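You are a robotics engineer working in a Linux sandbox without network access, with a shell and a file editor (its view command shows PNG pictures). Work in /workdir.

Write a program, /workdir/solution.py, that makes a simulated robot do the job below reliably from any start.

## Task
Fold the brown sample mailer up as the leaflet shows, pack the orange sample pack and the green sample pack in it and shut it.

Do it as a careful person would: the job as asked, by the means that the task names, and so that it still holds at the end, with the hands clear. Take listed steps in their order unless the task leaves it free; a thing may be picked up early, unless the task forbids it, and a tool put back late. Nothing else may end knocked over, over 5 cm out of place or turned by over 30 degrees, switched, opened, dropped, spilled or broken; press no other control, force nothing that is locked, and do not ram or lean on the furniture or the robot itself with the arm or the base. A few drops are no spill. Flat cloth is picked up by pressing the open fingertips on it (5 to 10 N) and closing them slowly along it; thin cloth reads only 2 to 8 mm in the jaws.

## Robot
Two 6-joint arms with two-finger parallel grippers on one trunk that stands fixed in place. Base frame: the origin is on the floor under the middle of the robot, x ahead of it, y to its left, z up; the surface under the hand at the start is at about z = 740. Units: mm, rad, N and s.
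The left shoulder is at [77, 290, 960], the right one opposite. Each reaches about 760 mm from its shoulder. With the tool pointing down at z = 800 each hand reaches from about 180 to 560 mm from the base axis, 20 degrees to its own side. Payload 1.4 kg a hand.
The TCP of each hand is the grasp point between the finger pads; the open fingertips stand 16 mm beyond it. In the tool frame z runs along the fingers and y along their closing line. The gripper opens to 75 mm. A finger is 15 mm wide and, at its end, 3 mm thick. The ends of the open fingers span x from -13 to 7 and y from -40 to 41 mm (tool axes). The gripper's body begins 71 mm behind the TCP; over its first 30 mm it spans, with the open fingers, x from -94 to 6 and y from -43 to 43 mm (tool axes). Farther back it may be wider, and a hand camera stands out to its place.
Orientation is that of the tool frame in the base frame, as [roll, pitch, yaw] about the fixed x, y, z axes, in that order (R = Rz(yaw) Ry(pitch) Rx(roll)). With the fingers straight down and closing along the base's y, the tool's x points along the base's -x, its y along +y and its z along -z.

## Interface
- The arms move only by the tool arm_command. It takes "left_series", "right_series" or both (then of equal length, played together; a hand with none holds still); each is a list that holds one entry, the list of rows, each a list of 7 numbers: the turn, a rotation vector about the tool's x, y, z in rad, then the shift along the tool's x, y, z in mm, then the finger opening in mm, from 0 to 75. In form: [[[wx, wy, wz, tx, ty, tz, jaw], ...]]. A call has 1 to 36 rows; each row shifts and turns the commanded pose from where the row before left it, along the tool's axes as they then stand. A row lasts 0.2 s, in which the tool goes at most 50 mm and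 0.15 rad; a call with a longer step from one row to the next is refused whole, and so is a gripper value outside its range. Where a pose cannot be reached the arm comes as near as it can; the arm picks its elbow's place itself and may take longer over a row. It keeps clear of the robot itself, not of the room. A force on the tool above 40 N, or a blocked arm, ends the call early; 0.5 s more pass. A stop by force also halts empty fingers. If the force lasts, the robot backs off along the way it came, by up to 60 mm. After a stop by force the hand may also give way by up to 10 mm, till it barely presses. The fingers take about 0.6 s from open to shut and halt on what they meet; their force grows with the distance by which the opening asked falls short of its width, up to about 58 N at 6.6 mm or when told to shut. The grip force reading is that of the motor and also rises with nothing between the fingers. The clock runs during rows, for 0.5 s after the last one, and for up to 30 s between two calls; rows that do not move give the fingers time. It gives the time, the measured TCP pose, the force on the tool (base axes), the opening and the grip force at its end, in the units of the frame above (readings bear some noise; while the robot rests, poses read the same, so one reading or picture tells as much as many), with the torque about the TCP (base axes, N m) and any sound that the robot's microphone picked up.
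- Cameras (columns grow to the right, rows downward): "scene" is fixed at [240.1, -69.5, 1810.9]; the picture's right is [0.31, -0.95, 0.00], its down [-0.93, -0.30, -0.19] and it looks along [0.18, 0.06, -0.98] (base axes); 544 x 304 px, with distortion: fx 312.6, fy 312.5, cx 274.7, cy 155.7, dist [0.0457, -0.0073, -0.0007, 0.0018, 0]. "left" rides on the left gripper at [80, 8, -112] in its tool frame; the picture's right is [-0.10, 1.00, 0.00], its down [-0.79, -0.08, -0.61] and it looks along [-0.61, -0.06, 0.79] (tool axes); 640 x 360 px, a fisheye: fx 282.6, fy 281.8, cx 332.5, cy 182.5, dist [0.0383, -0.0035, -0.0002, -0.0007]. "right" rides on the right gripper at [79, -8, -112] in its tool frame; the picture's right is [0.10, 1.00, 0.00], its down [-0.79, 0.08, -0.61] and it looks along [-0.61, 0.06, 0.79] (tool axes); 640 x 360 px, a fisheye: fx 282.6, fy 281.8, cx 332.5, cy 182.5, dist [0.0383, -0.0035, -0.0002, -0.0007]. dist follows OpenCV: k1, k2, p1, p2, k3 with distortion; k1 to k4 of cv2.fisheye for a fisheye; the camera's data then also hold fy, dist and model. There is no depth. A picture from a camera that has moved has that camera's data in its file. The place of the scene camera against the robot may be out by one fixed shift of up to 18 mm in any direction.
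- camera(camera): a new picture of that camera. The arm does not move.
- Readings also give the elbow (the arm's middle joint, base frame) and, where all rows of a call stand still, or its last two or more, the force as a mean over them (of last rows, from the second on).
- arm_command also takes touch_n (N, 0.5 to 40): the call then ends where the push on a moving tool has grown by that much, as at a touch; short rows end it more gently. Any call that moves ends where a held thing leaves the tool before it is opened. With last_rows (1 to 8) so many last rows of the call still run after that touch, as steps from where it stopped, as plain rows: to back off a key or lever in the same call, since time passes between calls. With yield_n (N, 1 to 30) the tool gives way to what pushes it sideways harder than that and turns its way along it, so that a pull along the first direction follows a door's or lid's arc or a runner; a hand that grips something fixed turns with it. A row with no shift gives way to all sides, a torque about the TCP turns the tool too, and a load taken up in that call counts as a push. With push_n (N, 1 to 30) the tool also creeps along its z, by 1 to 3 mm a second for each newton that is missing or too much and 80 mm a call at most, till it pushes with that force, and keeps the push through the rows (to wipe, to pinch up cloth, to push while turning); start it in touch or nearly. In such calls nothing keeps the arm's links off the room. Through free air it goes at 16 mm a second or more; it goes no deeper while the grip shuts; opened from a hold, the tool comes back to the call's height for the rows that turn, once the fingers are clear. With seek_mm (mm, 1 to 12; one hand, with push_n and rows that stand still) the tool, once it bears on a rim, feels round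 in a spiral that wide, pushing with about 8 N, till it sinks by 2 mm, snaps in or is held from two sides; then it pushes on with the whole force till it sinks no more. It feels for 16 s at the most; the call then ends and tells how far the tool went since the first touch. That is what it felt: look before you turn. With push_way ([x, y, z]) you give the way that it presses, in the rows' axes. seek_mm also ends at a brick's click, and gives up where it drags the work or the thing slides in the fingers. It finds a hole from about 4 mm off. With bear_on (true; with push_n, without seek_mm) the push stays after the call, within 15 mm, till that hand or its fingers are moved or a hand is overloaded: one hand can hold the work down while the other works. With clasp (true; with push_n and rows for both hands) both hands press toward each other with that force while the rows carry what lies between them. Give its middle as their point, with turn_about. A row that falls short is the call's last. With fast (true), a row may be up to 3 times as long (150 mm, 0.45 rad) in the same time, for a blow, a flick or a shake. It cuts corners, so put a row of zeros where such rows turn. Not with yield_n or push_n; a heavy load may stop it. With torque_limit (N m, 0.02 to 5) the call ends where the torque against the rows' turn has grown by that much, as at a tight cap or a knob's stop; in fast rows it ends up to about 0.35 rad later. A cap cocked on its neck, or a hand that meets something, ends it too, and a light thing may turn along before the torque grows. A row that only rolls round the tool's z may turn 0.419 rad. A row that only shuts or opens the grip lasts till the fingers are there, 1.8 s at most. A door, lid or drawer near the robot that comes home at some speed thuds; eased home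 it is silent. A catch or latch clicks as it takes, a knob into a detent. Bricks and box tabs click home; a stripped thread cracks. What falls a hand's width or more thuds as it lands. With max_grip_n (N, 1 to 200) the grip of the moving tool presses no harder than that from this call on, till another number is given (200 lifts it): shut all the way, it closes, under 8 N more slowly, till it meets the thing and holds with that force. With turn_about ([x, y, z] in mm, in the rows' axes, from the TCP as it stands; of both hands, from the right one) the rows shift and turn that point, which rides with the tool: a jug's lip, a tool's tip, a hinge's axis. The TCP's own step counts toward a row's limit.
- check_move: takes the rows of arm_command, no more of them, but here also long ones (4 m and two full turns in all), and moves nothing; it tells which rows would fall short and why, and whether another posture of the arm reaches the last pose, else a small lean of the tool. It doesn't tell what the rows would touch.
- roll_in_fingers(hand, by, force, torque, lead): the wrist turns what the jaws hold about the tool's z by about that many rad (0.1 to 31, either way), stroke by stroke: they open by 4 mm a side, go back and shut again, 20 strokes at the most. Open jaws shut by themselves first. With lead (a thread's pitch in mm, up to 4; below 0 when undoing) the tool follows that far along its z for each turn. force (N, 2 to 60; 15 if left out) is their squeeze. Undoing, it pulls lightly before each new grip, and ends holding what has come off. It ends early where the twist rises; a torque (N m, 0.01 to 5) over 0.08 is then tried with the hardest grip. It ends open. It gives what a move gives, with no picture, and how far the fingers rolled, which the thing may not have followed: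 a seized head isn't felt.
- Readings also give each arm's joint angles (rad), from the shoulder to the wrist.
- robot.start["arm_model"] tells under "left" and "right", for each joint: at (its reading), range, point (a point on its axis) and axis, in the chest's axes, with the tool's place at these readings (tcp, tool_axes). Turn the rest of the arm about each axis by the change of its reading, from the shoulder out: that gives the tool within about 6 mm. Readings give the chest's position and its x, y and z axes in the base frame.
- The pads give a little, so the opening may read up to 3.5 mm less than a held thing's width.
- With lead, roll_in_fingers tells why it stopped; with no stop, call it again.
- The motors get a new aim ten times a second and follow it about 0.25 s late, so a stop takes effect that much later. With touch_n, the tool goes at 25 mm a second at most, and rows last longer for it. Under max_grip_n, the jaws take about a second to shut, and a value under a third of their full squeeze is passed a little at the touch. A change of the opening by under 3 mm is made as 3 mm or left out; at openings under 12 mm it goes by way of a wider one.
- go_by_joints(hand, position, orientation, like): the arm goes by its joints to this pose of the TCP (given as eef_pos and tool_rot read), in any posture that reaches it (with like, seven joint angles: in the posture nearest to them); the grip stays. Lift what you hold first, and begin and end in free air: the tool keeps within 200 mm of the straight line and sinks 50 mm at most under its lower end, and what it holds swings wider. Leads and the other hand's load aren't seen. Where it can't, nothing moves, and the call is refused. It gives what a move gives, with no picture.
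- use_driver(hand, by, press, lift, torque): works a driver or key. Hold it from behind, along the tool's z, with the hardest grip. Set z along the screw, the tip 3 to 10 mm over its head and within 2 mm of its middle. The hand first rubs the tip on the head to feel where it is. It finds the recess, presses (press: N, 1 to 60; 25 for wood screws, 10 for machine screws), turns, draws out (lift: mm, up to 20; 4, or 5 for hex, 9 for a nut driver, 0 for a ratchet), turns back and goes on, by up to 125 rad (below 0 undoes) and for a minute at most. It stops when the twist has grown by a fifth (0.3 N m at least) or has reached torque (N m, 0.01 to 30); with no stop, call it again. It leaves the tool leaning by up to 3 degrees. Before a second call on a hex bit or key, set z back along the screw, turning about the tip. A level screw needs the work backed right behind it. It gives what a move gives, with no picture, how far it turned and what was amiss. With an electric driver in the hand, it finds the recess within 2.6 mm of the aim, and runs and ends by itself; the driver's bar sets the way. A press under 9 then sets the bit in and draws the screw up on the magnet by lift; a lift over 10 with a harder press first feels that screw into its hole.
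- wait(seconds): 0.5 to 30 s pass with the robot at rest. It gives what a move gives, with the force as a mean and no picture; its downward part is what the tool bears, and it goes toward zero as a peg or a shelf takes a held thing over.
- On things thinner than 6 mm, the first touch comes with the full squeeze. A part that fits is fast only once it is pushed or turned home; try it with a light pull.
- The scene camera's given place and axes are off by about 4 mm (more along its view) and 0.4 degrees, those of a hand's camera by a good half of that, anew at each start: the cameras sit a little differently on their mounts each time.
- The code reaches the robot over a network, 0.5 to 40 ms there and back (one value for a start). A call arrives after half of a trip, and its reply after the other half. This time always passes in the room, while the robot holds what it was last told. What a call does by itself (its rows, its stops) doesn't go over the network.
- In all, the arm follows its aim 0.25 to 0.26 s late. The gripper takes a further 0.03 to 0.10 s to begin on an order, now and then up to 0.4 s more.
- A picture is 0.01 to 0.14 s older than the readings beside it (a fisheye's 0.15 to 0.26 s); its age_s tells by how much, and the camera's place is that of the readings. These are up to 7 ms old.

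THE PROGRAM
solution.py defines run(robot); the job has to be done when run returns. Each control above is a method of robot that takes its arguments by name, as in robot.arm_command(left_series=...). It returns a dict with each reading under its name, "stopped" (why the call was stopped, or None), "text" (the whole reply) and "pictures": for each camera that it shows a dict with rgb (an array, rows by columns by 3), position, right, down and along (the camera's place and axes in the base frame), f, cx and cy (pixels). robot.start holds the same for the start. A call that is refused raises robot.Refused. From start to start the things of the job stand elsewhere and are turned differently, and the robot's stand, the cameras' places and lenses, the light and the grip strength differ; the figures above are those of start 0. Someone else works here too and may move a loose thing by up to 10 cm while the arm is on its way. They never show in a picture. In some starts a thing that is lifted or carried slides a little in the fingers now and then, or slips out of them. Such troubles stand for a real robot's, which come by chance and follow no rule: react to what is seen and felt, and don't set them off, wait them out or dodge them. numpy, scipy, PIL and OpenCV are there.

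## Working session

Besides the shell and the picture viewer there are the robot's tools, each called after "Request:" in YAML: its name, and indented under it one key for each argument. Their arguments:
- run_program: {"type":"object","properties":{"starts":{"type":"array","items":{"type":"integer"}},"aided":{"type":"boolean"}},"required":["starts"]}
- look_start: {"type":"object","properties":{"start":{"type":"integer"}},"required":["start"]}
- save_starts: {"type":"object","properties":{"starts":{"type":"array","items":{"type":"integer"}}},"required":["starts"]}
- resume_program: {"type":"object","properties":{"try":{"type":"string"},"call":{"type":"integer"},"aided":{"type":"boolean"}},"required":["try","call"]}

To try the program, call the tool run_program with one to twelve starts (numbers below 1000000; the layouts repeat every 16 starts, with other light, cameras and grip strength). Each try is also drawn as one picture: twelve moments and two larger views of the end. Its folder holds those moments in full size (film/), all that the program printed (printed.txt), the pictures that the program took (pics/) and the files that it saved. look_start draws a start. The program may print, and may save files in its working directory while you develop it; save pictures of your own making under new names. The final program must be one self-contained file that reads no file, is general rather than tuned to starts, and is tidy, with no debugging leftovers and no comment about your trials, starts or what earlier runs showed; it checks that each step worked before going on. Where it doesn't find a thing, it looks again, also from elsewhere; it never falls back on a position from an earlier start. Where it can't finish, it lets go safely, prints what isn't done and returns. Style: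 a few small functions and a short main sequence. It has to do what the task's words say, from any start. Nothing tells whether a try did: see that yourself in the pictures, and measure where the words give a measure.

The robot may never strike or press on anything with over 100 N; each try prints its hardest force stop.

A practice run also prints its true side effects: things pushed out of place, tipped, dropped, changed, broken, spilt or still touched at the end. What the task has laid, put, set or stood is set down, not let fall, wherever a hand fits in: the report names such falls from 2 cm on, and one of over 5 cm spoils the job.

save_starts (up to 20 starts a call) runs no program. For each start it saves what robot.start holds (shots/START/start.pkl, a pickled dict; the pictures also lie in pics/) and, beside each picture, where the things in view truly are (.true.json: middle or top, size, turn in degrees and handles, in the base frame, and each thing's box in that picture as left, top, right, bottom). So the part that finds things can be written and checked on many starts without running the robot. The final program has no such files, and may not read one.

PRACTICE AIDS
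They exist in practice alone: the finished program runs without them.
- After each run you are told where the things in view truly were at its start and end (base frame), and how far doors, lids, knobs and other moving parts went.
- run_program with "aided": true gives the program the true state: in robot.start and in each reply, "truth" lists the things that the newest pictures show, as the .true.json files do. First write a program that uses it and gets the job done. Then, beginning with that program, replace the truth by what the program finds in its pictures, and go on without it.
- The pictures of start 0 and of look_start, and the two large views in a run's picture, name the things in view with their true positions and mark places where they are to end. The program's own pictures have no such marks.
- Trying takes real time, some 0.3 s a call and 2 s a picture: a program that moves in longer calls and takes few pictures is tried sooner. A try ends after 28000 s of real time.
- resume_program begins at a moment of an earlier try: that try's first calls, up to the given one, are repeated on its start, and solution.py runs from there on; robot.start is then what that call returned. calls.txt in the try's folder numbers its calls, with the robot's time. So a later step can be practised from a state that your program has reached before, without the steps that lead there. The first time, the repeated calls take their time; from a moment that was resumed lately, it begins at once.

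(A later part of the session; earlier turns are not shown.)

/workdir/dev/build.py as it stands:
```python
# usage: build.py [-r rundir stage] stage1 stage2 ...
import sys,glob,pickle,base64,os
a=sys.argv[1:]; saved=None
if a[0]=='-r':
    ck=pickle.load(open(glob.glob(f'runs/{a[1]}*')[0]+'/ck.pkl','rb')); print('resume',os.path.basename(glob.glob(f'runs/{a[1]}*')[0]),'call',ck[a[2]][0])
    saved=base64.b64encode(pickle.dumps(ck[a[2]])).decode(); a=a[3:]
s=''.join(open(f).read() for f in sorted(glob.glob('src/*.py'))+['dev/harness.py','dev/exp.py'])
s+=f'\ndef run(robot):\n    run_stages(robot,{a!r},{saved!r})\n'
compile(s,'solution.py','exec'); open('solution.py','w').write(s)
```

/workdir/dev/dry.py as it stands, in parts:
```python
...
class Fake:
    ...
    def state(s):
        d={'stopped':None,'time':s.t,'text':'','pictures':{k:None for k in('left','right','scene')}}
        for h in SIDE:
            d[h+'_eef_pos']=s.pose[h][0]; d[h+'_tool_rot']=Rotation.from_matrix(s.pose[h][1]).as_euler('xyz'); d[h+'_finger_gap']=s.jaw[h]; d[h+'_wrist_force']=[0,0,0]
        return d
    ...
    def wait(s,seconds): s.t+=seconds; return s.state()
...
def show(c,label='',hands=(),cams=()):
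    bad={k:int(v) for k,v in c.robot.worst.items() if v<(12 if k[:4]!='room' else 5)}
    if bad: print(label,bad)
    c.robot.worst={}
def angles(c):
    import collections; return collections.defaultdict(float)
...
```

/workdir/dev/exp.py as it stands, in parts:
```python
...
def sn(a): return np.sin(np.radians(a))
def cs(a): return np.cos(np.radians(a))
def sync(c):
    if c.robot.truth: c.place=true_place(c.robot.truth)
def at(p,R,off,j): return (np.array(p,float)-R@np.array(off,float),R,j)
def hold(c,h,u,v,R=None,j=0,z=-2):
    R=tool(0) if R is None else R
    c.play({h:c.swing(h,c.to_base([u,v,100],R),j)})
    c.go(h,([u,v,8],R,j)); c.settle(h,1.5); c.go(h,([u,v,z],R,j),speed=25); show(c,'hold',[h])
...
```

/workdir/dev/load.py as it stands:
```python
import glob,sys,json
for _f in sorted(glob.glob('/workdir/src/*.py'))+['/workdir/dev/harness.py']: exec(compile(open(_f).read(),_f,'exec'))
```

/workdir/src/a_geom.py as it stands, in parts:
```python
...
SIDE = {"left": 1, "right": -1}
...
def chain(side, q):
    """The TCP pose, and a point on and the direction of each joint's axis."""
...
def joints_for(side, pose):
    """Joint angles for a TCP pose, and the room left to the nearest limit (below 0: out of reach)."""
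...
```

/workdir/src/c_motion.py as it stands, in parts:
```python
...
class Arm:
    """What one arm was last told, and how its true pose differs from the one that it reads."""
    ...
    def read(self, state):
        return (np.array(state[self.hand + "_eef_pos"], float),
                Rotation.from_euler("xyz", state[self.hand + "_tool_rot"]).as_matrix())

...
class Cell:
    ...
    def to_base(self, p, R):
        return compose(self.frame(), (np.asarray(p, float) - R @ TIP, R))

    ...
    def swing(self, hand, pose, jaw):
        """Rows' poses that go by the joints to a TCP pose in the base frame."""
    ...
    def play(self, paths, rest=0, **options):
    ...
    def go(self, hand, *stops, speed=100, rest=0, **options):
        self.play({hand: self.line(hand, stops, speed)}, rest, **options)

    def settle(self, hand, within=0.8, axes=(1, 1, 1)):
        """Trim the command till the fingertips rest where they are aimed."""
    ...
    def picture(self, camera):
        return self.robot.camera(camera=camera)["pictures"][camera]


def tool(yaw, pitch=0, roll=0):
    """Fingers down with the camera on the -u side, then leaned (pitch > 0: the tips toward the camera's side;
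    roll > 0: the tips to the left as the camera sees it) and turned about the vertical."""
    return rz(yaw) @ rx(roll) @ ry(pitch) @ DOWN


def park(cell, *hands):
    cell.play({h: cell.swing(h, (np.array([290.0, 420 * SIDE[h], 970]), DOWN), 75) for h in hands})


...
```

Request:
resume_program:
  try: "023_start15"
  call: 34
  aided: true

```text
start 15: the program ran to its end; ended at 85 s after 21 calls; force stops 0; side effects: none; picture: runs/025_start15/film.png
truly, at the start (base frame, mm): brown sample mailer middle [391.0, 93.0, 741.0], turned -108.0 degrees; orange sample pack middle [458.0, 483.0, 749.0], turned 11.0 degrees; brown sample mailer inside top [394.0, 92.0, 743.0], turned -108.0 degrees; green sample pack middle [363.0, -279.0, 749.0], turned 155.0 degrees; brown sample mailer right inner wall middle [331.0, -96.0, 741.0], turned to 0.0 degrees (shut 90.0, open 0.0); brown sample mailer right wall top middle [341.0, -64.0, 741.0], turned to 0.0 degrees (shut 90.0, open 0.0); brown sample mailer right outer wall middle [352.0, -31.0, 741.0], turned to 0.0 degrees (shut 90.0, open 0.0); brown sample mailer left front ear middle [340.0, 238.0, 741.0], turned to -0.0 degrees (shut 90.0, open 0.0); brown sample mailer right front ear middle [266.0, 4.0, 741.0], turned to -0.0 degrees (shut 90.0, open 0.0); brown sample mailer right back ear middle [441.0, -51.0, 741.0], turned to 0.0 degrees (shut 90.0, open 0.0); brown sample mailer left outer wall middle [430.0, 217.0, 741.0], turned to 0.0 degrees (shut 90.0, open 0.0); brown sample mailer front wall middle [302.0, 121.0, 741.0], turned to 0.0 degrees (shut 90.0, open 0.0); brown sample mailer left wall top middle [440.0, 251.0, 741.0], turned to 0.0 degrees (shut 90.0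, open 0.0); brown sample mailer left inner wall middle [451.0, 283.0, 741.0], turned to 0.0 degrees (shut 90.0, open 0.0); brown sample mailer right lid wing middle [534.0, -68.0, 741.0], turned to 0.0 degrees (shut 90.0, open 0.0); brown sample mailer left back ear middle [515.0, 183.0, 741.0], turned to 0.0 degrees (shut 90.0, open 0.0)
truly, at the end (base frame, mm): brown sample mailer middle [396.0, 24.0, 742.0], turned -95.0 degrees; orange sample pack middle [458.0, 483.0, 749.0], turned 11.0 degrees; brown sample mailer inside top [400.0, 24.0, 743.0], turned -95.0 degrees; green sample pack middle [363.0, -279.0, 749.0], turned 155.0 degrees; brown sample mailer right front ear middle [293.0, -89.0, 742.0], turned to 0.0 degrees (shut 90.0, open 0.0); brown sample mailer right outer wall middle [384.0, -105.0, 742.0], turned to 0.0 degrees (shut 90.0, open 0.0); brown sample mailer right wall top middle [381.0, -140.0, 742.0], turned to 0.0 degrees (shut 90.0, open 0.0); brown sample mailer right inner wall middle [377.0, -174.0, 742.0], turned to -0.0 degrees (shut 90.0, open 0.0); brown sample mailer front wall middle [304.0, 33.0, 742.0], turned to 0.0 degrees (shut 90.0, open 0.0); brown sample mailer left inner wall middle [415.0, 222.0, 742.0], turned to 0.0 degrees (shut 90.0, open 0.0); brown sample mailer left wall top middle [412.0, 188.0, 742.0], turned to -0.0 degrees (shut 90.0, open 0.0); brown sample mailer left outer wall middle [409.0, 153.0, 742.0], turned to -0.0 degrees (shut 90.0, open 0.0); brown sample mailer right back ear middle [476.0, -106.0, 742.0], turned to 0.0 degrees (shut 90.0, open 0.0); brown sample mailer left front ear middle [317.0, 155.0, 742.0], turned to 0.0 degrees (shut 90.0, open 0.0); brown sample mailer left back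 ear middle [499.0, 137.0, 742.0], turned to 0.0 degrees (shut 90.0, open 0.0); brown sample mailer back wall middle [489.0, 15.0, 742.0], turned to -0.0 degrees (shut 90.0, open 0.0)
truly, parts that move: brown sample mailer right inner wall turns from 90 (shut) to 0 (open) degrees: 0 at the start, 0 to 0 on the way, -0 at the end; brown sample mailer right wall top turns from 90 (shut) to 0 (open) degrees: 0 at the start, 0 to 0 on the way, 0 at the end; brown sample mailer right outer wall turns from 90 (shut) to 0 (open) degrees: 0 at the start, 0 to 0 on the way, 0 at the end; brown sample mailer left front ear turns from 90 (shut) to 0 (open) degrees: -0 at the start, -0 to -0 on the way, 0 at the end; brown sample mailer right front ear turns from 90 (shut) to 0 (open) degrees: -0 at the start, -0 to -0 on the way, 0 at the end; brown sample mailer right back ear turns from 90 (shut) to 0 (open) degrees: 0 at the start, 0 to 0 on the way, 0 at the end; brown sample mailer left outer wall turns from 90 (shut) to 0 (open) degrees: 0 at the start, 0 to 0 on the way, -0 at the end; brown sample mailer front wall turns from 90 (shut) to 0 (open) degrees: 0 at the start, 0 to 0 on the way, 0 at the end
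== tab_lift call 34 t 59.1
41 over: L[-32.1 237.7 4.8] e[ 0.9 -0.3 -0.2] f[2 1 1] g42/0 |box [0. 0. 0.] z1 t0| 
43 in: L[-33.5 235.4 1.1] e[-0.5 3.4 1.1] f[-2 6 16] g42/0 |box [0. 0. 0.] z1 t0| 
45 shut: L[-29.1 233.7 1.3] e[3.9 1.7 1.3] f[ 0 2 12] g0/1 |box [-0.3 -0.6 0.1] z1 t0| 
48 up: L[-31. 218.8 108.7] e[ 2. -1.2 -1.3] f[ 0 0 -2] g0/0 |box [-0.3 -0.6 0.1] z1 t0| 
49 after tab_lift: |box [-0.3 -0.6 0.1] z1 t0| 
== under_front call 49 t 78.0
51 under: R[ -93.7 -137.9 3.9] e[ 1.3 2.1 -0.1] f[-3 -1 1] g0/43 |box [-0.2 -0.7 0.1] z1 t0| 
54 let go: R[ -92.9 -136.7 3.8] e[ 2.1 3.3 -0.2] f[ 0 -1 1] g0/44 |box [-0.2 -0.7 0.1] z1 t0| 
55 after under_front: |box [-0.2 -0.7 0.1] z1 t0|
```

```bash
cd /workdir && ls runs/025*/pics/*.png && python3 dev/mont.py a 2 1 runs/025*/pics/*.png; cat dev/mont.py
```

```text
runs/025_start15/pics/054_left.png
runs/025_start15/pics/057_left.png
runs/025_start15/pics/059_left.png
runs/025_start15/pics/062_left.png
runs/025_start15/pics/063_right.png
runs/025_start15/pics/066_right.png
runs/025_start15/pics/070_right.png
import sys,cv2,numpy as np
# usage: mont.py out cols scale [rot] files...
out,cols,sc=sys.argv[1],int(sys.argv[2]),float(sys.argv[3]); fs=sys.argv[4:]
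ims=[]
for f in fs:
    im=cv2.imread(f)
    if 'left' in f or 'right' in f: im=im[::-1,::-1].copy()
    im=cv2.resize(im,(int(640*sc),int(360*sc)),interpolation=cv2.INTER_CUBIC if sc>=1 else cv2.INTER_AREA)
    cv2.putText(im,f.split('/')[-1][:-4],(3,14),0,0.5,(0,0,255),1)
    ims.append(im)
while len(ims)%cols: ims.append(np.zeros_like(ims[0]))
cv2.imwrite(out,np.vstack([np.hstack(ims[i:i+cols]) for i in range(0,len(ims),cols)]))Traceback (most recent call last):
  File "/workdir/dev/mont.py", line 12, in <module>
    cv2.imwrite(out,np.vstack([np.hstack(ims[i:i+cols]) for i in range(0,len(ims),cols)]))
    ~~~~~~~~~~~^^^^^^^^^^^^^^^^^^^^^^^^^^^^^^^^^^^^^^^^^^^^^^^^^^^^^^^^^^^^^^^^^^^^^^^^^^^
cv2.error: OpenCV(4.12.0) /io/opencv/modules/imgcodecs/src/loadsave.cpp:1051: error: (-2:Unspecified error) could not find a writer for the specified extension in function 'imwrite_'
```

```bash
cd /workdir && cat > dev/crop.py <<'EOF'
import sys,cv2,numpy as np
# usage: crop.py cols scale x0 y0 x1 y1 files...  (crop in the upright picture) -> v/a.png
cols,sc=int(sys.argv[1]),float(sys.argv[2]); x0,y0,x1,y1=map(int,sys.argv[3:7]); ims=[]
for f in sys.argv[7:]:
    im=cv2.imread(f)
    if 'left' in f or 'right' in f: im=im[::-1,::-1].copy()
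    im=cv2.resize(im[y0:y1,x0:x1],None,fx=sc,fy=sc,interpolation=cv2.INTER_CUBIC if sc>=1 else cv2.INTER_AREA)
    cv2.putText(im,f.split('/')[-1][:-4],(3,14),0,0.5,(0,0,255),1); ims.append(im)
while len(ims)%cols: ims.append(np.zeros_like(ims[0]))
cv2.imwrite('v/a.png',np.vstack([np.hstack(ims[i:i+cols]) for i in range(0,len(ims),cols)]))
EOF
python3 dev/crop.py 2 2 180 150 440 320 runs/025*/pics/05*.png runs/025*/pics/070*.png
```

```text
(no output)
```

View /workdir/v/a.png

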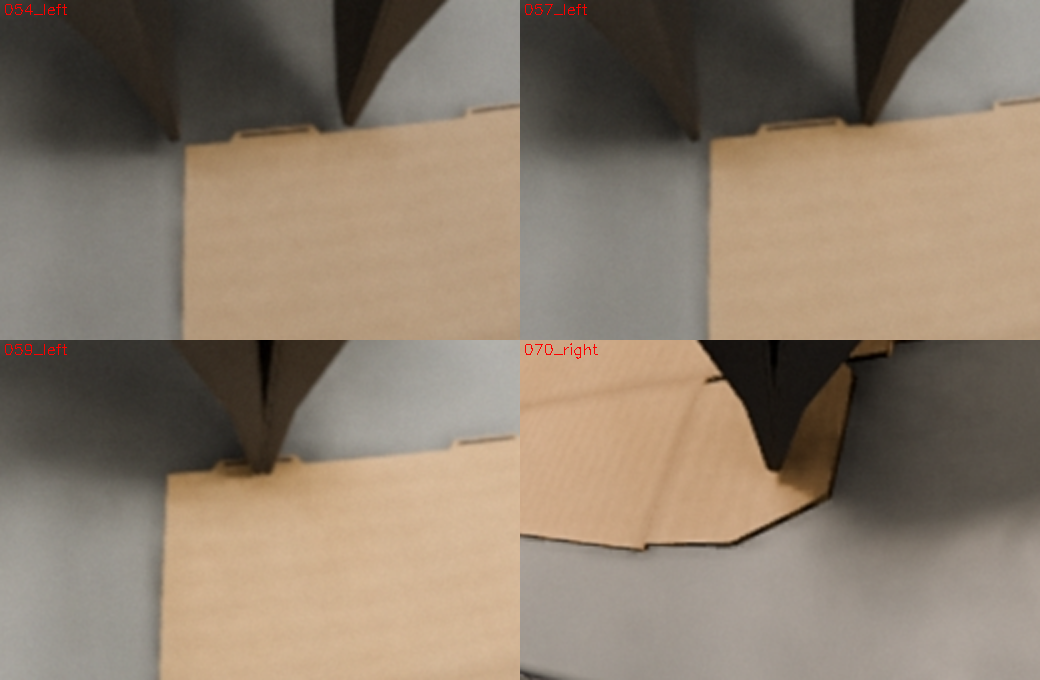

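```bash
cd /workdir && cat >> dev/exp.py <<'EOF'
def pinch2(c,grip=10,z=-6):
    h='left'; sync(c); u=0; T=lambda r:tool(0,-3-max(r,0)*0.4,r); A=lambda j:[6,-j/2,0]; R=T(-3)
    c.play({h:c.swing(h,c.to_base([u,196,60],R),75)})
    c.go(h,at([u,159,7],R,A(75),75)); c.settle(h,1.0); show(c,'over',[h])
    c.go(h,at([u,159,3],R,A(75),75),at([u,151,3],R,A(75),75),speed=15); show(c,'in',[h],[h])
    c.go(h,at([u,153,z],T(-2),A(75),75),speed=25); show(c,'press',[h])
    c.play({h:[(c.arms[h].aim,0)]},rest=4,max_grip_n=grip); show(c,'shut',[h],[h])
    for r in (3,8,15,25,35,45):
        g=c.state[h+'_finger_gap'] or 73
        c.go(h,at([u,153,z],T(r),A(g),0),speed=30); show(c,r,[h])
    c.picture(h)
    c.go(h,at([u,157,15],T(45),A(75),75),rest=3); show(c,'open',[h]); c.go(h,([u,196,100],R,75)); show(c,'up',[h])
EOF
python3 dev/dry.py 397 25 -5.6 pinch2; python3 dev/build.py -r 023 drag pinch2
```

```text
time 21
resume 023_start15 call 34
```

Request:
resume_program:
  try: "023_start15"
  call: 34
  aided: true

```text
start 15: the program ran to its end; ended at 87 s after 20 calls; force stops 0; side effects: none; picture: runs/026_start15/film.png
truly, at the start (base frame, mm): brown sample mailer middle [391.0, 93.0, 741.0], turned -108.0 degrees; orange sample pack middle [458.0, 483.0, 749.0], turned 11.0 degrees; brown sample mailer inside top [394.0, 92.0, 743.0], turned -108.0 degrees; green sample pack middle [363.0, -279.0, 749.0], turned 155.0 degrees; brown sample mailer right inner wall middle [331.0, -96.0, 741.0], turned to 0.0 degrees (shut 90.0, open 0.0); brown sample mailer right wall top middle [341.0, -64.0, 741.0], turned to 0.0 degrees (shut 90.0, open 0.0); brown sample mailer right outer wall middle [352.0, -31.0, 741.0], turned to 0.0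 degrees (shut 90.0, open 0.0); brown sample mailer left front ear middle [340.0, 238.0, 741.0], turned to -0.0 degrees (shut 90.0, open 0.0); brown sample mailer right front ear middle [266.0, 4.0, 741.0], turned to -0.0 degrees (shut 90.0, open 0.0); brown sample mailer right back ear middle [441.0, -51.0, 741.0], turned to 0.0 degrees (shut 90.0, open 0.0); brown sample mailer left outer wall middle [430.0, 217.0, 741.0], turned to 0.0 degrees (shut 90.0, open 0.0); brown sample mailer front wall middle [302.0, 121.0, 741.0], turned to 0.0 degrees (shut 90.0, open 0.0); brown sample mailer left wall top middle [440.0, 251.0, 741.0], turned to 0.0 degrees (shut 90.0, open 0.0); brown sample mailer left inner wall middle [451.0, 283.0, 741.0], turned to 0.0 degrees (shut 90.0, open 0.0); brown sample mailer right lid wing middle [534.0, -68.0, 741.0], turned to 0.0 degrees (shut 90.0, open 0.0); brown sample mailer left back ear middle [515.0, 183.0, 741.0], turned to 0.0 degrees (shut 90.0, open 0.0)
truly, at the end (base frame, mm): brown sample mailer middle [397.0, 21.0, 742.0], turned -95.0 degrees; orange sample pack middle [458.0, 483.0, 749.0], turned 11.0 degrees; brown sample mailer inside top [401.0, 21.0, 743.0], turned -95.0 degrees; green sample pack middle [363.0, -279.0, 749.0], turned 155.0 degrees; brown sample mailer left inner wall middle [415.0, 218.0, 752.0], turned to 19.1 degrees (shut 90.0, open 0.0); brown sample mailer left wall top middle [412.0, 185.0, 742.0], turned to -0.1 degrees (shut 90.0, open 0.0); brown sample mailer left outer wall middle [409.0, 150.0, 742.0], turned to 0.0 degrees (shut 90.0, open 0.0); brown sample mailer left front ear middle [317.0, 152.0, 742.0], turned to 0.0 degrees (shut 90.0, open 0.0); brown sample mailer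 left back ear middle [500.0, 134.0, 742.0], turned to 0.0 degrees (shut 90.0, open 0.0); brown sample mailer left lid wing middle [592.0, 113.0, 742.0], turned to 0.0 degrees (shut 90.0, open 0.0); brown sample mailer front wall middle [304.0, 30.0, 742.0], turned to 0.0 degrees (shut 90.0, open 0.0); brown sample mailer back wall middle [489.0, 12.0, 742.0], turned to -0.0 degrees (shut 90.0, open 0.0); brown sample mailer lid middle [580.0, 3.0, 742.0], turned to 0.0 degrees (shut 90.0, open 0.0); brown sample mailer right inner wall middle [378.0, -177.0, 742.0], turned to -0.0 degrees (shut 90.0, open 0.0); brown sample mailer right outer wall middle [384.0, -108.0, 742.0], turned to -0.0 degrees (shut 90.0, open 0.0); brown sample mailer right front ear middle [294.0, -92.0, 742.0], turned to 0.0 degrees (shut 90.0, open 0.0)
truly, parts that move: brown sample mailer right inner wall turns from 90 (shut) to 0 (open) degrees: 0 at the start, 0 to 0 on the way, -0 at the end; brown sample mailer right wall top turns from 90 (shut) to 0 (open) degrees: 0 at the start, 0 to 0 on the way, 0 at the end; brown sample mailer right outer wall turns from 90 (shut) to 0 (open) degrees: 0 at the start, 0 to 0 on the way, -0 at the end; brown sample mailer left front ear turns from 90 (shut) to 0 (open) degrees: -0 at the start, -0 to -0 on the way, 0 at the end; brown sample mailer right front ear turns from 90 (shut) to 0 (open) degrees: -0 at the start, -0 to -0 on the way, 0 at the end; brown sample mailer right back ear turns from 90 (shut) to 0 (open) degrees: 0 at the start, 0 to 0 on the way, 0 at the end; brown sample mailer left outer wall turns from 90 (shut) to 0 (open) degrees: 0 at the start, 0 to 0 on the way, 0 at the end; brown sample mailer front wall turns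 from 90 (shut) to 0 (open) degrees: 0 at the start, 0 to 0 on the way, 0 at the end
== pinch2 call 34 t 59.1
39 over: L[ 5.8 196.5 5.3] e[-0.1 -0. -0.1] f[ 0 1 -3] g75/0 |box [0. 0.1 0.1] z1 t0| 
41 in: L[ 8.2 189.3 1.1] e[ 2.2 0.9 -0.3] f[-1 2 0] g75/0 |box [ 0. -1.7 0.1] z1 t0| 
42 press: L[ 7.7 191.1 -1.2] e[1.8 0.6 5.8] f[-2 -1 14] g75/0 |box [ 0. -1.7 0.1] z0 t0| 
44 shut: L[ 7.8 192.3 -1.3] e[1.8 1.8 5.7] f[ 4 1 17] g69/8 |box [ 0. -1.7 0.1] z1 t0| 
45 3: L[ 7.8 191.1 2.4] e[1.8 3.8 6.2] f[-2 4 12] g69/7 |box [-0.2 -1.7 0.1] z1 t0| Lt=2 Li=2
46 8: L[ 7.8 190.7 5.8] e[1.9 3.8 6.4] f[ 3 2 14] g68/6 |box [-0.2 -1.7 0.1] z1 t0| Lt=5 Li=5
47 15: L[ 7.6 191.4 11.1] e[1.7 5.5 7.3] f[ 2 3 12] g60/6 |box [-0.2 -3.4 0.1] z1 t0| Lt=5 Li=13
48 25: L[ 7.3 187.7 16. ] e[1.5 8.3 8.2] f[ 0 0 14] g58/9 |box [-0.2 -3.4 0.1] z1 t0| Lt=2 Li=27
49 35: L[ 7.8 183.1 21.5] e[2.1 7.5 9.5] f[-4 2 11] g57/7 |box [-0.2 -3.4 0.1] z1 t0| Lt=4 Li=36
50 45: L[ 7.8 178.3 26.6] e[ 2.2 6.6 10.8] f[-2 3 9] g55/9 |box [-0.2 -3.7 0.1] z1 t0| Lt=5 Li=46
52 open: L[ 5.4 185.1 44.9] e[-0.2 3.1 1.8] f[ 2 -4 -2] g75/0 |box [-0.2 -3.7 0.1] z1 t0| Li=19
53 up: L[ 4.3 199.8 99.5] e[ 4.3 3.8 -0.5] f[-5 1 0] g75/0 |box [-0.2 -3.7 0.1] z1 t0| Li=19
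54 after pinch2: |box [-0.2 -3.7 0.1] z1 t0| Li=19
```

```bash
cd /workdir && python3 dev/crop.py 2 1.5 140 130 480 320 runs/026*/pics/0*.png
```

```text
(no output)
```

View /workdir/v/a.png

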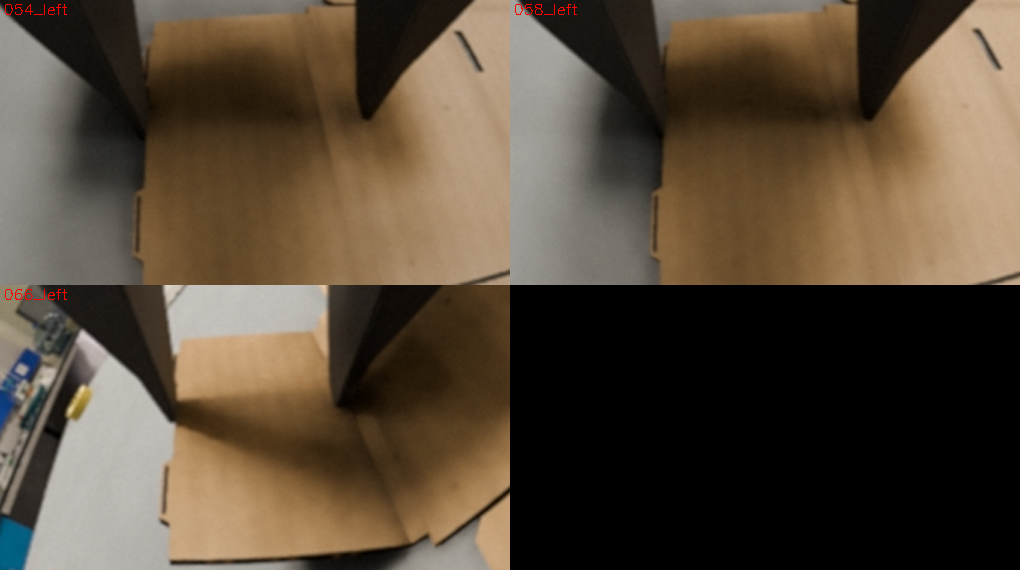

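```bash
cd /workdir && cat >> dev/exp.py <<'EOF'
def set_test(c):
    hold(c,'right',0,-85,tool(60,0,0),j=0,z=-4); sync(c)
    h='left'; R=tool(0,-15,-30)
    c.go(h,([0,240,60],R,0),([0,240,8],R,0),max_grip_n=200)
    arc=lambda t,r=108:([0,98+r*cs(t)+4*sn(t),max(8,1.5+r*sn(t)-4*cs(t))],R,0)
    t0=5
    for t in (40,70,100,130,160):
        c.go(h,*[arc(a) for a in range(t0,t+1,5)],speed=80); show(c,t,[h],[h])
        t0=max(5,t-50)
        c.go(h,*[arc(a) for a in range(t,t0-1,-10)],speed=150); c.picture(h); print('out',angles(c)['Lo'],angles(c)['Li'],end=' ')
        for w in (5,30): c.robot.wait(seconds=w); print(angles(c)['Lo'],end=' ')
        print()
EOF
python3 dev/dry.py 397 25 -5.6 set_test; python3 dev/build.py -r 026 pinch2 set_test
```

```text
out 0.0 0.0 0.0 0.0 
out 0.0 0.0 0.0 0.0 
out 0.0 0.0 0.0 0.0 
out 0.0 0.0 0.0 0.0 
160 {'arm': -16}
out 0.0 0.0 0.0 0.0 
end set_test {'arm': -15}
time 214
resume 026_start15 call 54
```

```bash
cd /workdir && sed -i "s/hold(c,'right',0,-85,tool(60,0,0),j=0,z=-4); sync(c)/hold(c,'right',0,-85,tool(0,-10,15),j=0,z=-4); sync(c)/" dev/exp.py; python3 dev/dry.py 397 25 -5.6 set_test; python3 dev/build.py -r 026 pinch2 set_test
```

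```text
out 0.0 0.0 0.0 0.0 
out 0.0 0.0 0.0 0.0 
out 0.0 0.0 0.0 0.0 
out 0.0 0.0 0.0 0.0 
out 0.0 0.0 0.0 0.0 
time 213
resume 026_start15 call 54
```

Request:
resume_program:
  try: "026_start15"
  call: 54
  aided: true

```text
start 15: the program ran to its end; ended at 305 s after 37 calls; force stops 0; side effects: sample mailer is still touched; sample mailer left inner is still touched; picture: runs/027_start15/film.png
truly, at the start (base frame, mm): brown sample mailer middle [391.0, 93.0, 741.0], turned -108.0 degrees; orange sample pack middle [458.0, 483.0, 749.0], turned 11.0 degrees; brown sample mailer inside top [394.0, 92.0, 743.0], turned -108.0 degrees; green sample pack middle [363.0, -279.0, 749.0], turned 155.0 degrees; brown sample mailer right inner wall middle [331.0, -96.0, 741.0], turned to 0.0 degrees (shut 90.0, open 0.0); brown sample mailer right wall top middle [341.0, -64.0, 741.0], turned to 0.0 degrees (shut 90.0, open 0.0); brown sample mailer right outer wall middle [352.0, -31.0, 741.0], turned to 0.0 degrees (shut 90.0, open 0.0); brown sample mailer left front ear middle [340.0, 238.0, 741.0], turned to -0.0 degrees (shut 90.0, open 0.0); brown sample mailer right front ear middle [266.0, 4.0, 741.0], turned to -0.0 degrees (shut 90.0, open 0.0); brown sample mailer right back ear middle [441.0, -51.0, 741.0], turned to 0.0 degrees (shut 90.0, open 0.0); brown sample mailer left outer wall middle [430.0, 217.0, 741.0], turned to 0.0 degrees (shut 90.0, open 0.0); brown sample mailer front wall middle [302.0, 121.0, 741.0], turned to 0.0 degrees (shut 90.0, open 0.0); brown sample mailer left wall top middle [440.0, 251.0, 741.0], turned to 0.0 degrees (shut 90.0, open 0.0); brown sample mailer left inner wall middle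 [451.0, 283.0, 741.0], turned to 0.0 degrees (shut 90.0, open 0.0); brown sample mailer right lid wing middle [534.0, -68.0, 741.0], turned to 0.0 degrees (shut 90.0, open 0.0); brown sample mailer left back ear middle [515.0, 183.0, 741.0], turned to 0.0 degrees (shut 90.0, open 0.0)
truly, at the end (base frame, mm): brown sample mailer middle [400.0, 23.0, 741.0], turned -97.0 degrees; orange sample pack middle [458.0, 483.0, 749.0], turned 11.0 degrees; brown sample mailer inside top [404.0, 23.0, 743.0], turned -97.0 degrees; green sample pack middle [363.0, -279.0, 749.0], turned 155.0 degrees; brown sample mailer left inner wall middle [407.0, 89.0, 835.0], turned to 23.7 degrees (shut 90.0, open 0.0); brown sample mailer right outer wall middle [384.0, -106.0, 741.0], turned to 0.0 degrees (shut 90.0, open 0.0); brown sample mailer left wall top middle [410.0, 108.0, 807.0], turned to 2.9 degrees (shut 90.0, open 0.0); brown sample mailer right wall top middle [380.0, -140.0, 742.0], turned to 0.0 degrees (shut 90.0, open 0.0); brown sample mailer left outer wall middle [411.0, 115.0, 773.0], turned to 100.8 degrees (shut 90.0, open 0.0); brown sample mailer right front ear middle [294.0, -87.0, 742.0], turned to 0.0 degrees (shut 90.0, open 0.0); brown sample mailer right back ear middle [476.0, -109.0, 742.0], turned to 0.0 degrees (shut 90.0, open 0.0); brown sample mailer right inner wall middle [376.0, -174.0, 742.0], turned to -0.0 degrees (shut 90.0, open 0.0); brown sample mailer front wall middle [307.0, 35.0, 741.0], turned to 0.0 degrees (shut 90.0, open 0.0); brown sample mailer back wall middle [492.0, 12.0, 741.0], turned to -0.0 degrees (shut 90.0, open 0.0); brown sample mailer left front ear middle [323.0, 156.0, 742.0], turned to 0.0 degrees (shut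 90.0, open 0.0); brown sample mailer left back ear middle [505.0, 134.0, 742.0], turned to 0.0 degrees (shut 90.0, open 0.0)
truly, parts that move: brown sample mailer right inner wall turns from 90 (shut) to 0 (open) degrees: 0 at the start, 0 to 0 on the way, -0 at the end; brown sample mailer right wall top turns from 90 (shut) to 0 (open) degrees: 0 at the start, 0 to 0 on the way, 0 at the end; brown sample mailer right outer wall turns from 90 (shut) to 0 (open) degrees: 0 at the start, 0 to 0 on the way, 0 at the end; brown sample mailer left front ear turns from 90 (shut) to 0 (open) degrees: -0 at the start, -0 to -0 on the way, 0 at the end; brown sample mailer right front ear turns from 90 (shut) to 0 (open) degrees: -0 at the start, -0 to -0 on the way, 0 at the end; brown sample mailer right back ear turns from 90 (shut) to 0 (open) degrees: 0 at the start, 0 to 0 on the way, 0 at the end; brown sample mailer left outer wall turns from 90 (shut) to 0 (open) degrees: 0 at the start, 0 to 140.4 on the way, 100.8 at the end; brown sample mailer front wall turns from 90 (shut) to 0 (open) degrees: 0 at the start, 0 to 0 on the way, 0 at the end
== set_test call 54 t 87.0
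59 hold: R[ -3.4 -84.4 -0. ] e[-3.4 0.6 4. ] f[ 0 -6 21] g0/39 |box [-0.2 -3.7 0.1] z0 t0| Li=19
62 40: L[ 0.4 189.9 64.4] e[ 0.4 6.6 -3.5] f[ 1 1 -4] g0/43 |box [ 1.5 0. -0.9] z1 t0| Lo=16 Lt=10 Li=39
out -0.0 33.3 -0.0 -0.0 
68 70: L[ 0.6 141.5 99.3] e[ 0.6 2.8 -2.4] f[ 0 1 -2] g0/43 |box [ 2.2 0.2 -1.1] z0 t0| Lo=51 Lt=8 Li=34
out 23.3 21.7 23.3 23.2 
74 100: L[ 0.3 87.2 106.2] e[ 0.3 4. -2.3] f[-3 3 0] g0/43 |box [ 2.5 0.8 -1.3] z0 t0| Lo=83 Lt=6 Li=30
out 42.8 21.7 42.7 42.7 
80 130: L[-0.7 34. 85.6] e[-0.7 2.4 -1.2] f[0 0 3] g0/43 |box [ 2.8 1.5 -1.3] z0 t0| Lo=116 Lt=5 Li=27
out 70.8 22.4 70.8 71.0 
86 160: L[-1.6 0.8 41.1] e[-1.6 2.9 -1.1] f[-1 1 4] g0/43 |box [ 2.8 2. -1.1] z0 t0| Lo=140 Lt=9 Li=35
out 100.8 24.1 100.9 100.8 
91 after set_test: |box [ 3. 2.5 -1.2] z0 t0| Lo=100 Lt=2 Li=23
```

```bash
cd /workdir && cat >> dev/exp.py <<'EOF'
def stiff_test(c):
    for h in SIDE:
        s=SIDE[h]
        for p,R in (([-150,200*s],tool(-60*s)),([-100,300*s],tool(0,-30)),([150,190*s],tool(0,-25)),([-120,190*s],tool(0,-20,-30*s))):
            c.play({h:c.swing(h,c.to_base([*p,40],R),0)}); c.go(h,([*p,3],R,0))
            for d in ([0,0,-2],[0,0,-5],[8,0,-5],[-8,0,-5],[0,10,-5],[0,-10,-5],[0,0,-7]):
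                try: c.go(h,(np.r_[p,0]+d,R,0),speed=30,rest=3)
                except Failed: break
            c.go(h,([*p,40],R,0)); show(c,'x')
        park(c,h)
EOF
python3 dev/dry.py 397 25 -5.6 stiff_test; python3 dev/build.py -r 023 drag stiff_test
```

```text
x {'body': -3}
x {'body': -14}
x {'body': -12}
x {'body': -44, 'roomr': 3}
x {'body': -14}
x {'body': -43}
end stiff_test {'body': -13}
time 128
resume 023_start15 call 34
```

```bash
cd /workdir && sed -i "s/for p,R in ((\[-150,200\*s\].*/for p,R in (([-100,195*s],tool(-90*s)),([-100,215*s],tool(-80*s,-30)),([150,190*s],tool(0,-25)),([110,200*s],tool(0,-20,-30*s))):/" dev/exp.py; python3 dev/dry.py 397 25 -5.6 stiff_test; python3 dev/build.py -r 023 drag stiff_test
```

```text
time 128
resume 023_start15 call 34
```

Request:
resume_program:
  try: "023_start15"
  call: 34

```text
start 15: the program ran to its end; ended at 178 s after 76 calls; force stops 3, the hardest at 66 N; side effects: none; picture: runs/028_start15/film.png
truly, at the start (base frame, mm): brown sample mailer middle [391.0, 93.0, 741.0], turned -108.0 degrees; orange sample pack middle [458.0, 483.0, 749.0], turned 11.0 degrees; brown sample mailer inside top [394.0, 92.0, 743.0], turned -108.0 degrees; green sample pack middle [363.0, -279.0, 749.0], turned 155.0 degrees; brown sample mailer right inner wall middle [331.0, -96.0, 741.0], turned to 0.0 degrees (shut 90.0, open 0.0); brown sample mailer right wall top middle [341.0, -64.0, 741.0], turned to 0.0 degrees (shut 90.0, open 0.0); brown sample mailer right outer wall middle [352.0, -31.0, 741.0], turned to 0.0 degrees (shut 90.0, open 0.0); brown sample mailer left front ear middle [340.0, 238.0, 741.0], turned to -0.0 degrees (shut 90.0, open 0.0); brown sample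 mailer right front ear middle [266.0, 4.0, 741.0], turned to -0.0 degrees (shut 90.0, open 0.0); brown sample mailer right back ear middle [441.0, -51.0, 741.0], turned to 0.0 degrees (shut 90.0, open 0.0); brown sample mailer left outer wall middle [430.0, 217.0, 741.0], turned to 0.0 degrees (shut 90.0, open 0.0); brown sample mailer front wall middle [302.0, 121.0, 741.0], turned to 0.0 degrees (shut 90.0, open 0.0); brown sample mailer left wall top middle [440.0, 251.0, 741.0], turned to 0.0 degrees (shut 90.0, open 0.0); brown sample mailer left inner wall middle [451.0, 283.0, 741.0], turned to 0.0 degrees (shut 90.0, open 0.0); brown sample mailer right lid wing middle [534.0, -68.0, 741.0], turned to 0.0 degrees (shut 90.0, open 0.0); brown sample mailer left back ear middle [515.0, 183.0, 741.0], turned to 0.0 degrees (shut 90.0, open 0.0)
truly, at the end (base frame, mm): brown sample mailer middle [397.0, 25.0, 742.0], turned -96.0 degrees; orange sample pack middle [458.0, 483.0, 749.0], turned 11.0 degrees; brown sample mailer inside top [401.0, 24.0, 743.0], turned -96.0 degrees; green sample pack middle [363.0, -279.0, 749.0], turned 155.0 degrees; brown sample mailer left inner wall middle [416.0, 223.0, 742.0], turned to 0.0 degrees (shut 90.0, open 0.0); brown sample mailer left wall top middle [413.0, 189.0, 742.0], turned to 0.0 degrees (shut 90.0, open 0.0); brown sample mailer left front ear middle [318.0, 155.0, 742.0], turned to 0.0 degrees (shut 90.0, open 0.0); brown sample mailer right inner wall middle [377.0, -174.0, 742.0], turned to -0.0 degrees (shut 90.0, open 0.0); brown sample mailer left outer wall middle [410.0, 154.0, 742.0], turned to 0.0 degrees (shut 90.0, open 0.0); brown sample mailer right wall top middle [381.0, -139.0, 742.0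], turned to 0.0 degrees (shut 90.0, open 0.0); brown sample mailer right outer wall middle [384.0, -105.0, 742.0], turned to 0.0 degrees (shut 90.0, open 0.0); brown sample mailer right front ear middle [294.0, -88.0, 742.0], turned to 0.0 degrees (shut 90.0, open 0.0); brown sample mailer left back ear middle [500.0, 137.0, 742.0], turned to 0.0 degrees (shut 90.0, open 0.0); brown sample mailer right back ear middle [476.0, -106.0, 742.0], turned to 0.0 degrees (shut 90.0, open 0.0); brown sample mailer front wall middle [304.0, 34.0, 742.0], turned to 0.0 degrees (shut 90.0, open 0.0)
truly, parts that move: brown sample mailer right inner wall turns from 90 (shut) to 0 (open) degrees: 0 at the start, 0 to 0 on the way, -0 at the end; brown sample mailer right wall top turns from 90 (shut) to 0 (open) degrees: 0 at the start, 0 to 0 on the way, 0 at the end; brown sample mailer right outer wall turns from 90 (shut) to 0 (open) degrees: 0 at the start, 0 to 0 on the way, 0 at the end; brown sample mailer left front ear turns from 90 (shut) to 0 (open) degrees: -0 at the start, -0 to -0 on the way, 0 at the end; brown sample mailer right front ear turns from 90 (shut) to 0 (open) degrees: -0 at the start, -0 to -0 on the way, 0 at the end; brown sample mailer right back ear turns from 90 (shut) to 0 (open) degrees: 0 at the start, 0 to 0 on the way, 0 at the end; brown sample mailer left outer wall turns from 90 (shut) to 0 (open) degrees: 0 at the start, 0 to 0 on the way, 0 at the end; brown sample mailer front wall turns from 90 (shut) to 0 (open) degrees: 0 at the start, 0 to 0 on the way, 0 at the end
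at 45 N]
  [call 76 stops so far: 1, the hardest at 45 N]
  [call 77 stops so far: 1, the hardest at 45 N]
  [call 78 stops so far: 1, the hardest at 45 N]
  [call 79 stops so far: 1, the hardest at 45 N]
  [call 80 stops so far: 1, the hardest at 45 N]
  [call 81 stops so far: 1, the hardest at 45 N]
  [call 82 stops so far: 1, the hardest at 45 N]
  [call 83 stops so far: 1, the hardest at 45 N]
  [call 84 stops so far: 1, the hardest at 45 N]
  [call 85 stops so far: 1, the hardest at 45 N]
85 x: 
  [call 86 stops so far: 1, the hardest at 45 N]
  [call 87 stops so far: 1, the hardest at 45 N]
  [call 88 stops so far: 1, the hardest at 45 N]
  [call 89 stopped: stopped in row 2 (right hand): the force on the tool passed its limit at 66 N (the readings are from after the stop); the commanded pose is now the measured one]
  [call 89 stops so far: 2, the hardest at 66 N]
  [call 89 stopped in row 2 (right hand): the force on the tool passed its limit at 66 N (the readings are from after the stop); the commanded pose is now the measured one]
  [call 90 stops so far: 2, the hardest at 66 N]
90 x: 
  [call 91 stops so far: 2, the hardest at 66 N]
  [call 92 stops so far: 2, the hardest at 66 N]
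  [call 93 stops so far: 2, the hardest at 66 N]
  [call 94 stops so far: 2, the hardest at 66 N]
  [call 95 stops so far: 2, the hardest at 66 N]
  [call 96 stops so far: 2, the hardest at 66 N]
  [call 97 stops so far: 2, the hardest at 66 N]
  [call 98 stops so far: 2, the hardest at 66 N]
  [call 99 stops so far: 2, the hardest at 66 N]
  [call 100 stops so far: 2, the hardest at 66 N]
100 x: 
  [call 101 stops so far: 2, the hardest at 66 N]
  [call 102 stops so far: 2, the hardest at 66 N]
  [call 103 stops so far: 2, the hardest at 66 N]
  [call 104 stops so far: 2, the hardest at 66 N]
  [call 105 stops so far: 2, the hardest at 66 N]
  [call 106 stops so far: 2, the hardest at 66 N]
  [call 107 stopped: stopped in row 5 (right hand): the force on the tool passed its limit at 41 N (the readings are from after the stop); the commanded pose is now the measured one]
  [call 107 stops so far: 3, the hardest at 66 N]
  [call 107 stopped in row 5 (right hand): the force on the tool passed its limit at 41 N (the readings are from after the stop); the commanded pose is now the measured one]
  [call 108 stops so far: 3, the hardest at 66 N]
108 x: 
  [call 109 stops so far: 3, the hardest at 66 N]
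  [call 110 stops so far: 3, the hardest at 66 N]
110 after stiff_test:
```

```bash
cd /workdir && cat > dev/k2.py <<'EOF'
exec(open('/workdir/dev/load.py').read())
np.set_printoptions(precision=2)
E=[];T=[];JJ=[];FF=[]
for f in sys.argv[1:]:
  for l in pickle.load(open(f,'rb')):
    for h in l['hands']:
        s=SIDE[h]; st=l['state']; read=Arm.read(type('a',(),{'hand':h}),st)
        q=joints_for(s,read)[0]; qt=joints_for(s,l['told'][h])[0]; (p,R),pts,ax=chain(s,q)
        J=np.r_[np.cross(ax,p-pts).T/1000,ax.T]; F=np.r_[st[h+'_wrist_force'],st[h+'_ft_torque']]; tau=-J.T@F
        if F[2]>8: E.append(np.radians(qt-q));T.append(tau);JJ.append(J);FF.append(F)
E=np.array(E);T=np.array(T)
K=(T*T).sum(0)/(T*E).sum(0); print(K,(T*E).sum(0)/(E*E).sum(0))
for e,t,F in list(zip(E,T,FF))[:28]: print(np.degrees(e),t,F[:3])
EOF
python3 dev/k2.py runs/028*/log.pkl
```

```text
[ 474.38  448.75 1774.5    22.07   24.77   11.44] [100.73 274.8   90.12  13.11  17.52   5.91]
[-0.32  0.84  0.19 -1.18 -0.2  -0.09] [-0.52  3.29  2.23  0.12 -0.15  0.05] [ 0.2 -2.1 13.2]
[-0.55  0.67 -0.15 -1.86  0.06 -0.69] [-0.89  1.77 -0.03 -0.86  0.28 -0.16] [-4.4 -2.2 10. ]
[-0.04  0.36  0.34  0.16 -0.51  0.57] [-0.3   2.48  2.4   0.65 -0.16  0.15] [ 2.3 -1.8  8.2]
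[-0.24  0.91  0.35 -0.64  2.13 -1.12] [-1.82  3.71  1.84 -0.37  0.62 -0.22] [-3.9 -6.6 16.7]
[-0.33  0.55  0.91 -2.25 -0.45 -1.14] [-1.58  5.53  3.11 -0.22  0.17 -0.11] [-2.8 -5.7 23.4]
[ 0.24  1.34 -0.01 -2.64 -0.35 -0.13] [ 1.    5.27  2.29 -0.62  0.29 -0.1 ] [-3.1  4.9 26.8]
[ 0.3   1.33  0.14 -3.36 -0.21 -0.21] [ 2.07  6.42  3.26 -0.43 -0.18 -0.07] [-2.   9.2 31.4]
[ 0.27  1.    0.3  -4.6  -0.4  -0.72] [ 2.09  6.02  2.09 -1.21 -0.23 -0.16] [-4.3  9.8 31.3]
[ 0.22  1.42 -0.05 -1.35 -0.05 -1.21] [ 1.55  5.82  3.34 -0.06  0.21 -0.21] [-1.2  6.  28.2]
[-0.15  1.08  0.18 -2.61  1.72 -1.35] [ 0.32  3.74  0.99 -0.94  0.78 -0.29] [-3.8  1.6 20.6]
[ 0.68  1.15  0.08 -3.85 -1.74  0.26] [ 2.5   6.9   3.22 -0.65 -0.52 -0.09] [-2.9 11.3 34.9]
[-1.21  3.12 -0.58 -2.43 -1.82 -3.26] [ 1.41  4.88  3.21  0.23 -0.17  0.04] [ 0.4  5.8 21.8]
[-0.19 -0.01  0.22 -2.17  0.1   0.53] [-0.41  5.78  2.14 -0.31  0.12  0.01] [-4.5  0.2 14.3]
[-0.17  0.57  0.05 -2.46  0.04  0.55] [-0.08  8.37  3.56 -0.02 -0.03  0.06] [-4.6  0.9 19.9]
[-0.18  0.93  0.02 -2.79  0.03  0.55] [-0.38 10.3   4.51  0.11  0.08  0.01] [-5.3  0.4 24.2]
[-0.31  1.02 -0.12 -4.12 -0.19  0.14] [ 0.14  8.63  2.46 -1.13 -0.08  0.08] [-9.2  2.3 22.3]
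[-0.21  0.37  0.01 -0.85 -0.21  0.6 ] [-0.39  6.58  3.47  0.58  0.06  0.05] [-1.3 -0.4 14.7]
[-0.49  0.96 -0.57 -1.4   0.21 -1.  ] [-0.83  8.89  2.58 -0.91  0.21 -0.14] [-10.    0.1  23. ]
[-0.09  0.74 -0.1  -2.36 -1.77  1.95] [ 0.9   9.11  2.38 -1.2  -0.54  0.23] [-10.4   4.2  23.9]
[-0.49  0.89  0.37 -3.28 -2.01 -0.04] [ 0.05 11.83  4.88 -0.13 -0.21  0.05] [-7.   1.5 28.3]
[ 0.15  0.25  0.47 -2.54  0.53  0.01] [ 2.58  5.2   1.89 -0.35  0.28 -0.15] [-3.1  6.3 13.9]
[ 0.2   0.53  0.41 -2.7   0.74 -0.06] [ 3.97  7.34  3.12 -0.1   0.24 -0.1 ] [-2.8  9.4 18.7]
[ 0.34  0.22  0.69 -4.56  1.01  0.35] [ 3.47  7.27  1.55 -1.37  0.64 -0.08] [-8.5  9.5 21. ]
[ 0.2  -0.11  0.63 -0.91  0.89 -0.35] [ 2.84  5.61  3.18  0.56  0.15 -0.14] [ 0.7  6.1 13. ]
[-0.06 -0.06  0.18 -1.29  2.48 -1.51] [ 0.84  4.44  0.7  -0.95  0.95 -0.3 ] [-6.1  2.9 13.4]
[ 0.79  0.2   0.67 -3.54  0.5   0.9 ] [ 6.04  8.09  2.46 -0.81 -0.14  0.08] [-6.8 14.9 22.3]
[ 0.29  0.71  0.01 -2.03  0.85 -0.87] [ 3.05  6.92  1.87 -0.92  0.68 -0.29] [-6.6  7.9 19.6]
[-0.81  0.61 -0.44  0.1  -0.01 -0.33] [-0.27  2.18  0.76 -0.57 -0.08 -0.09] [-1.6  0.3 10.2]
```

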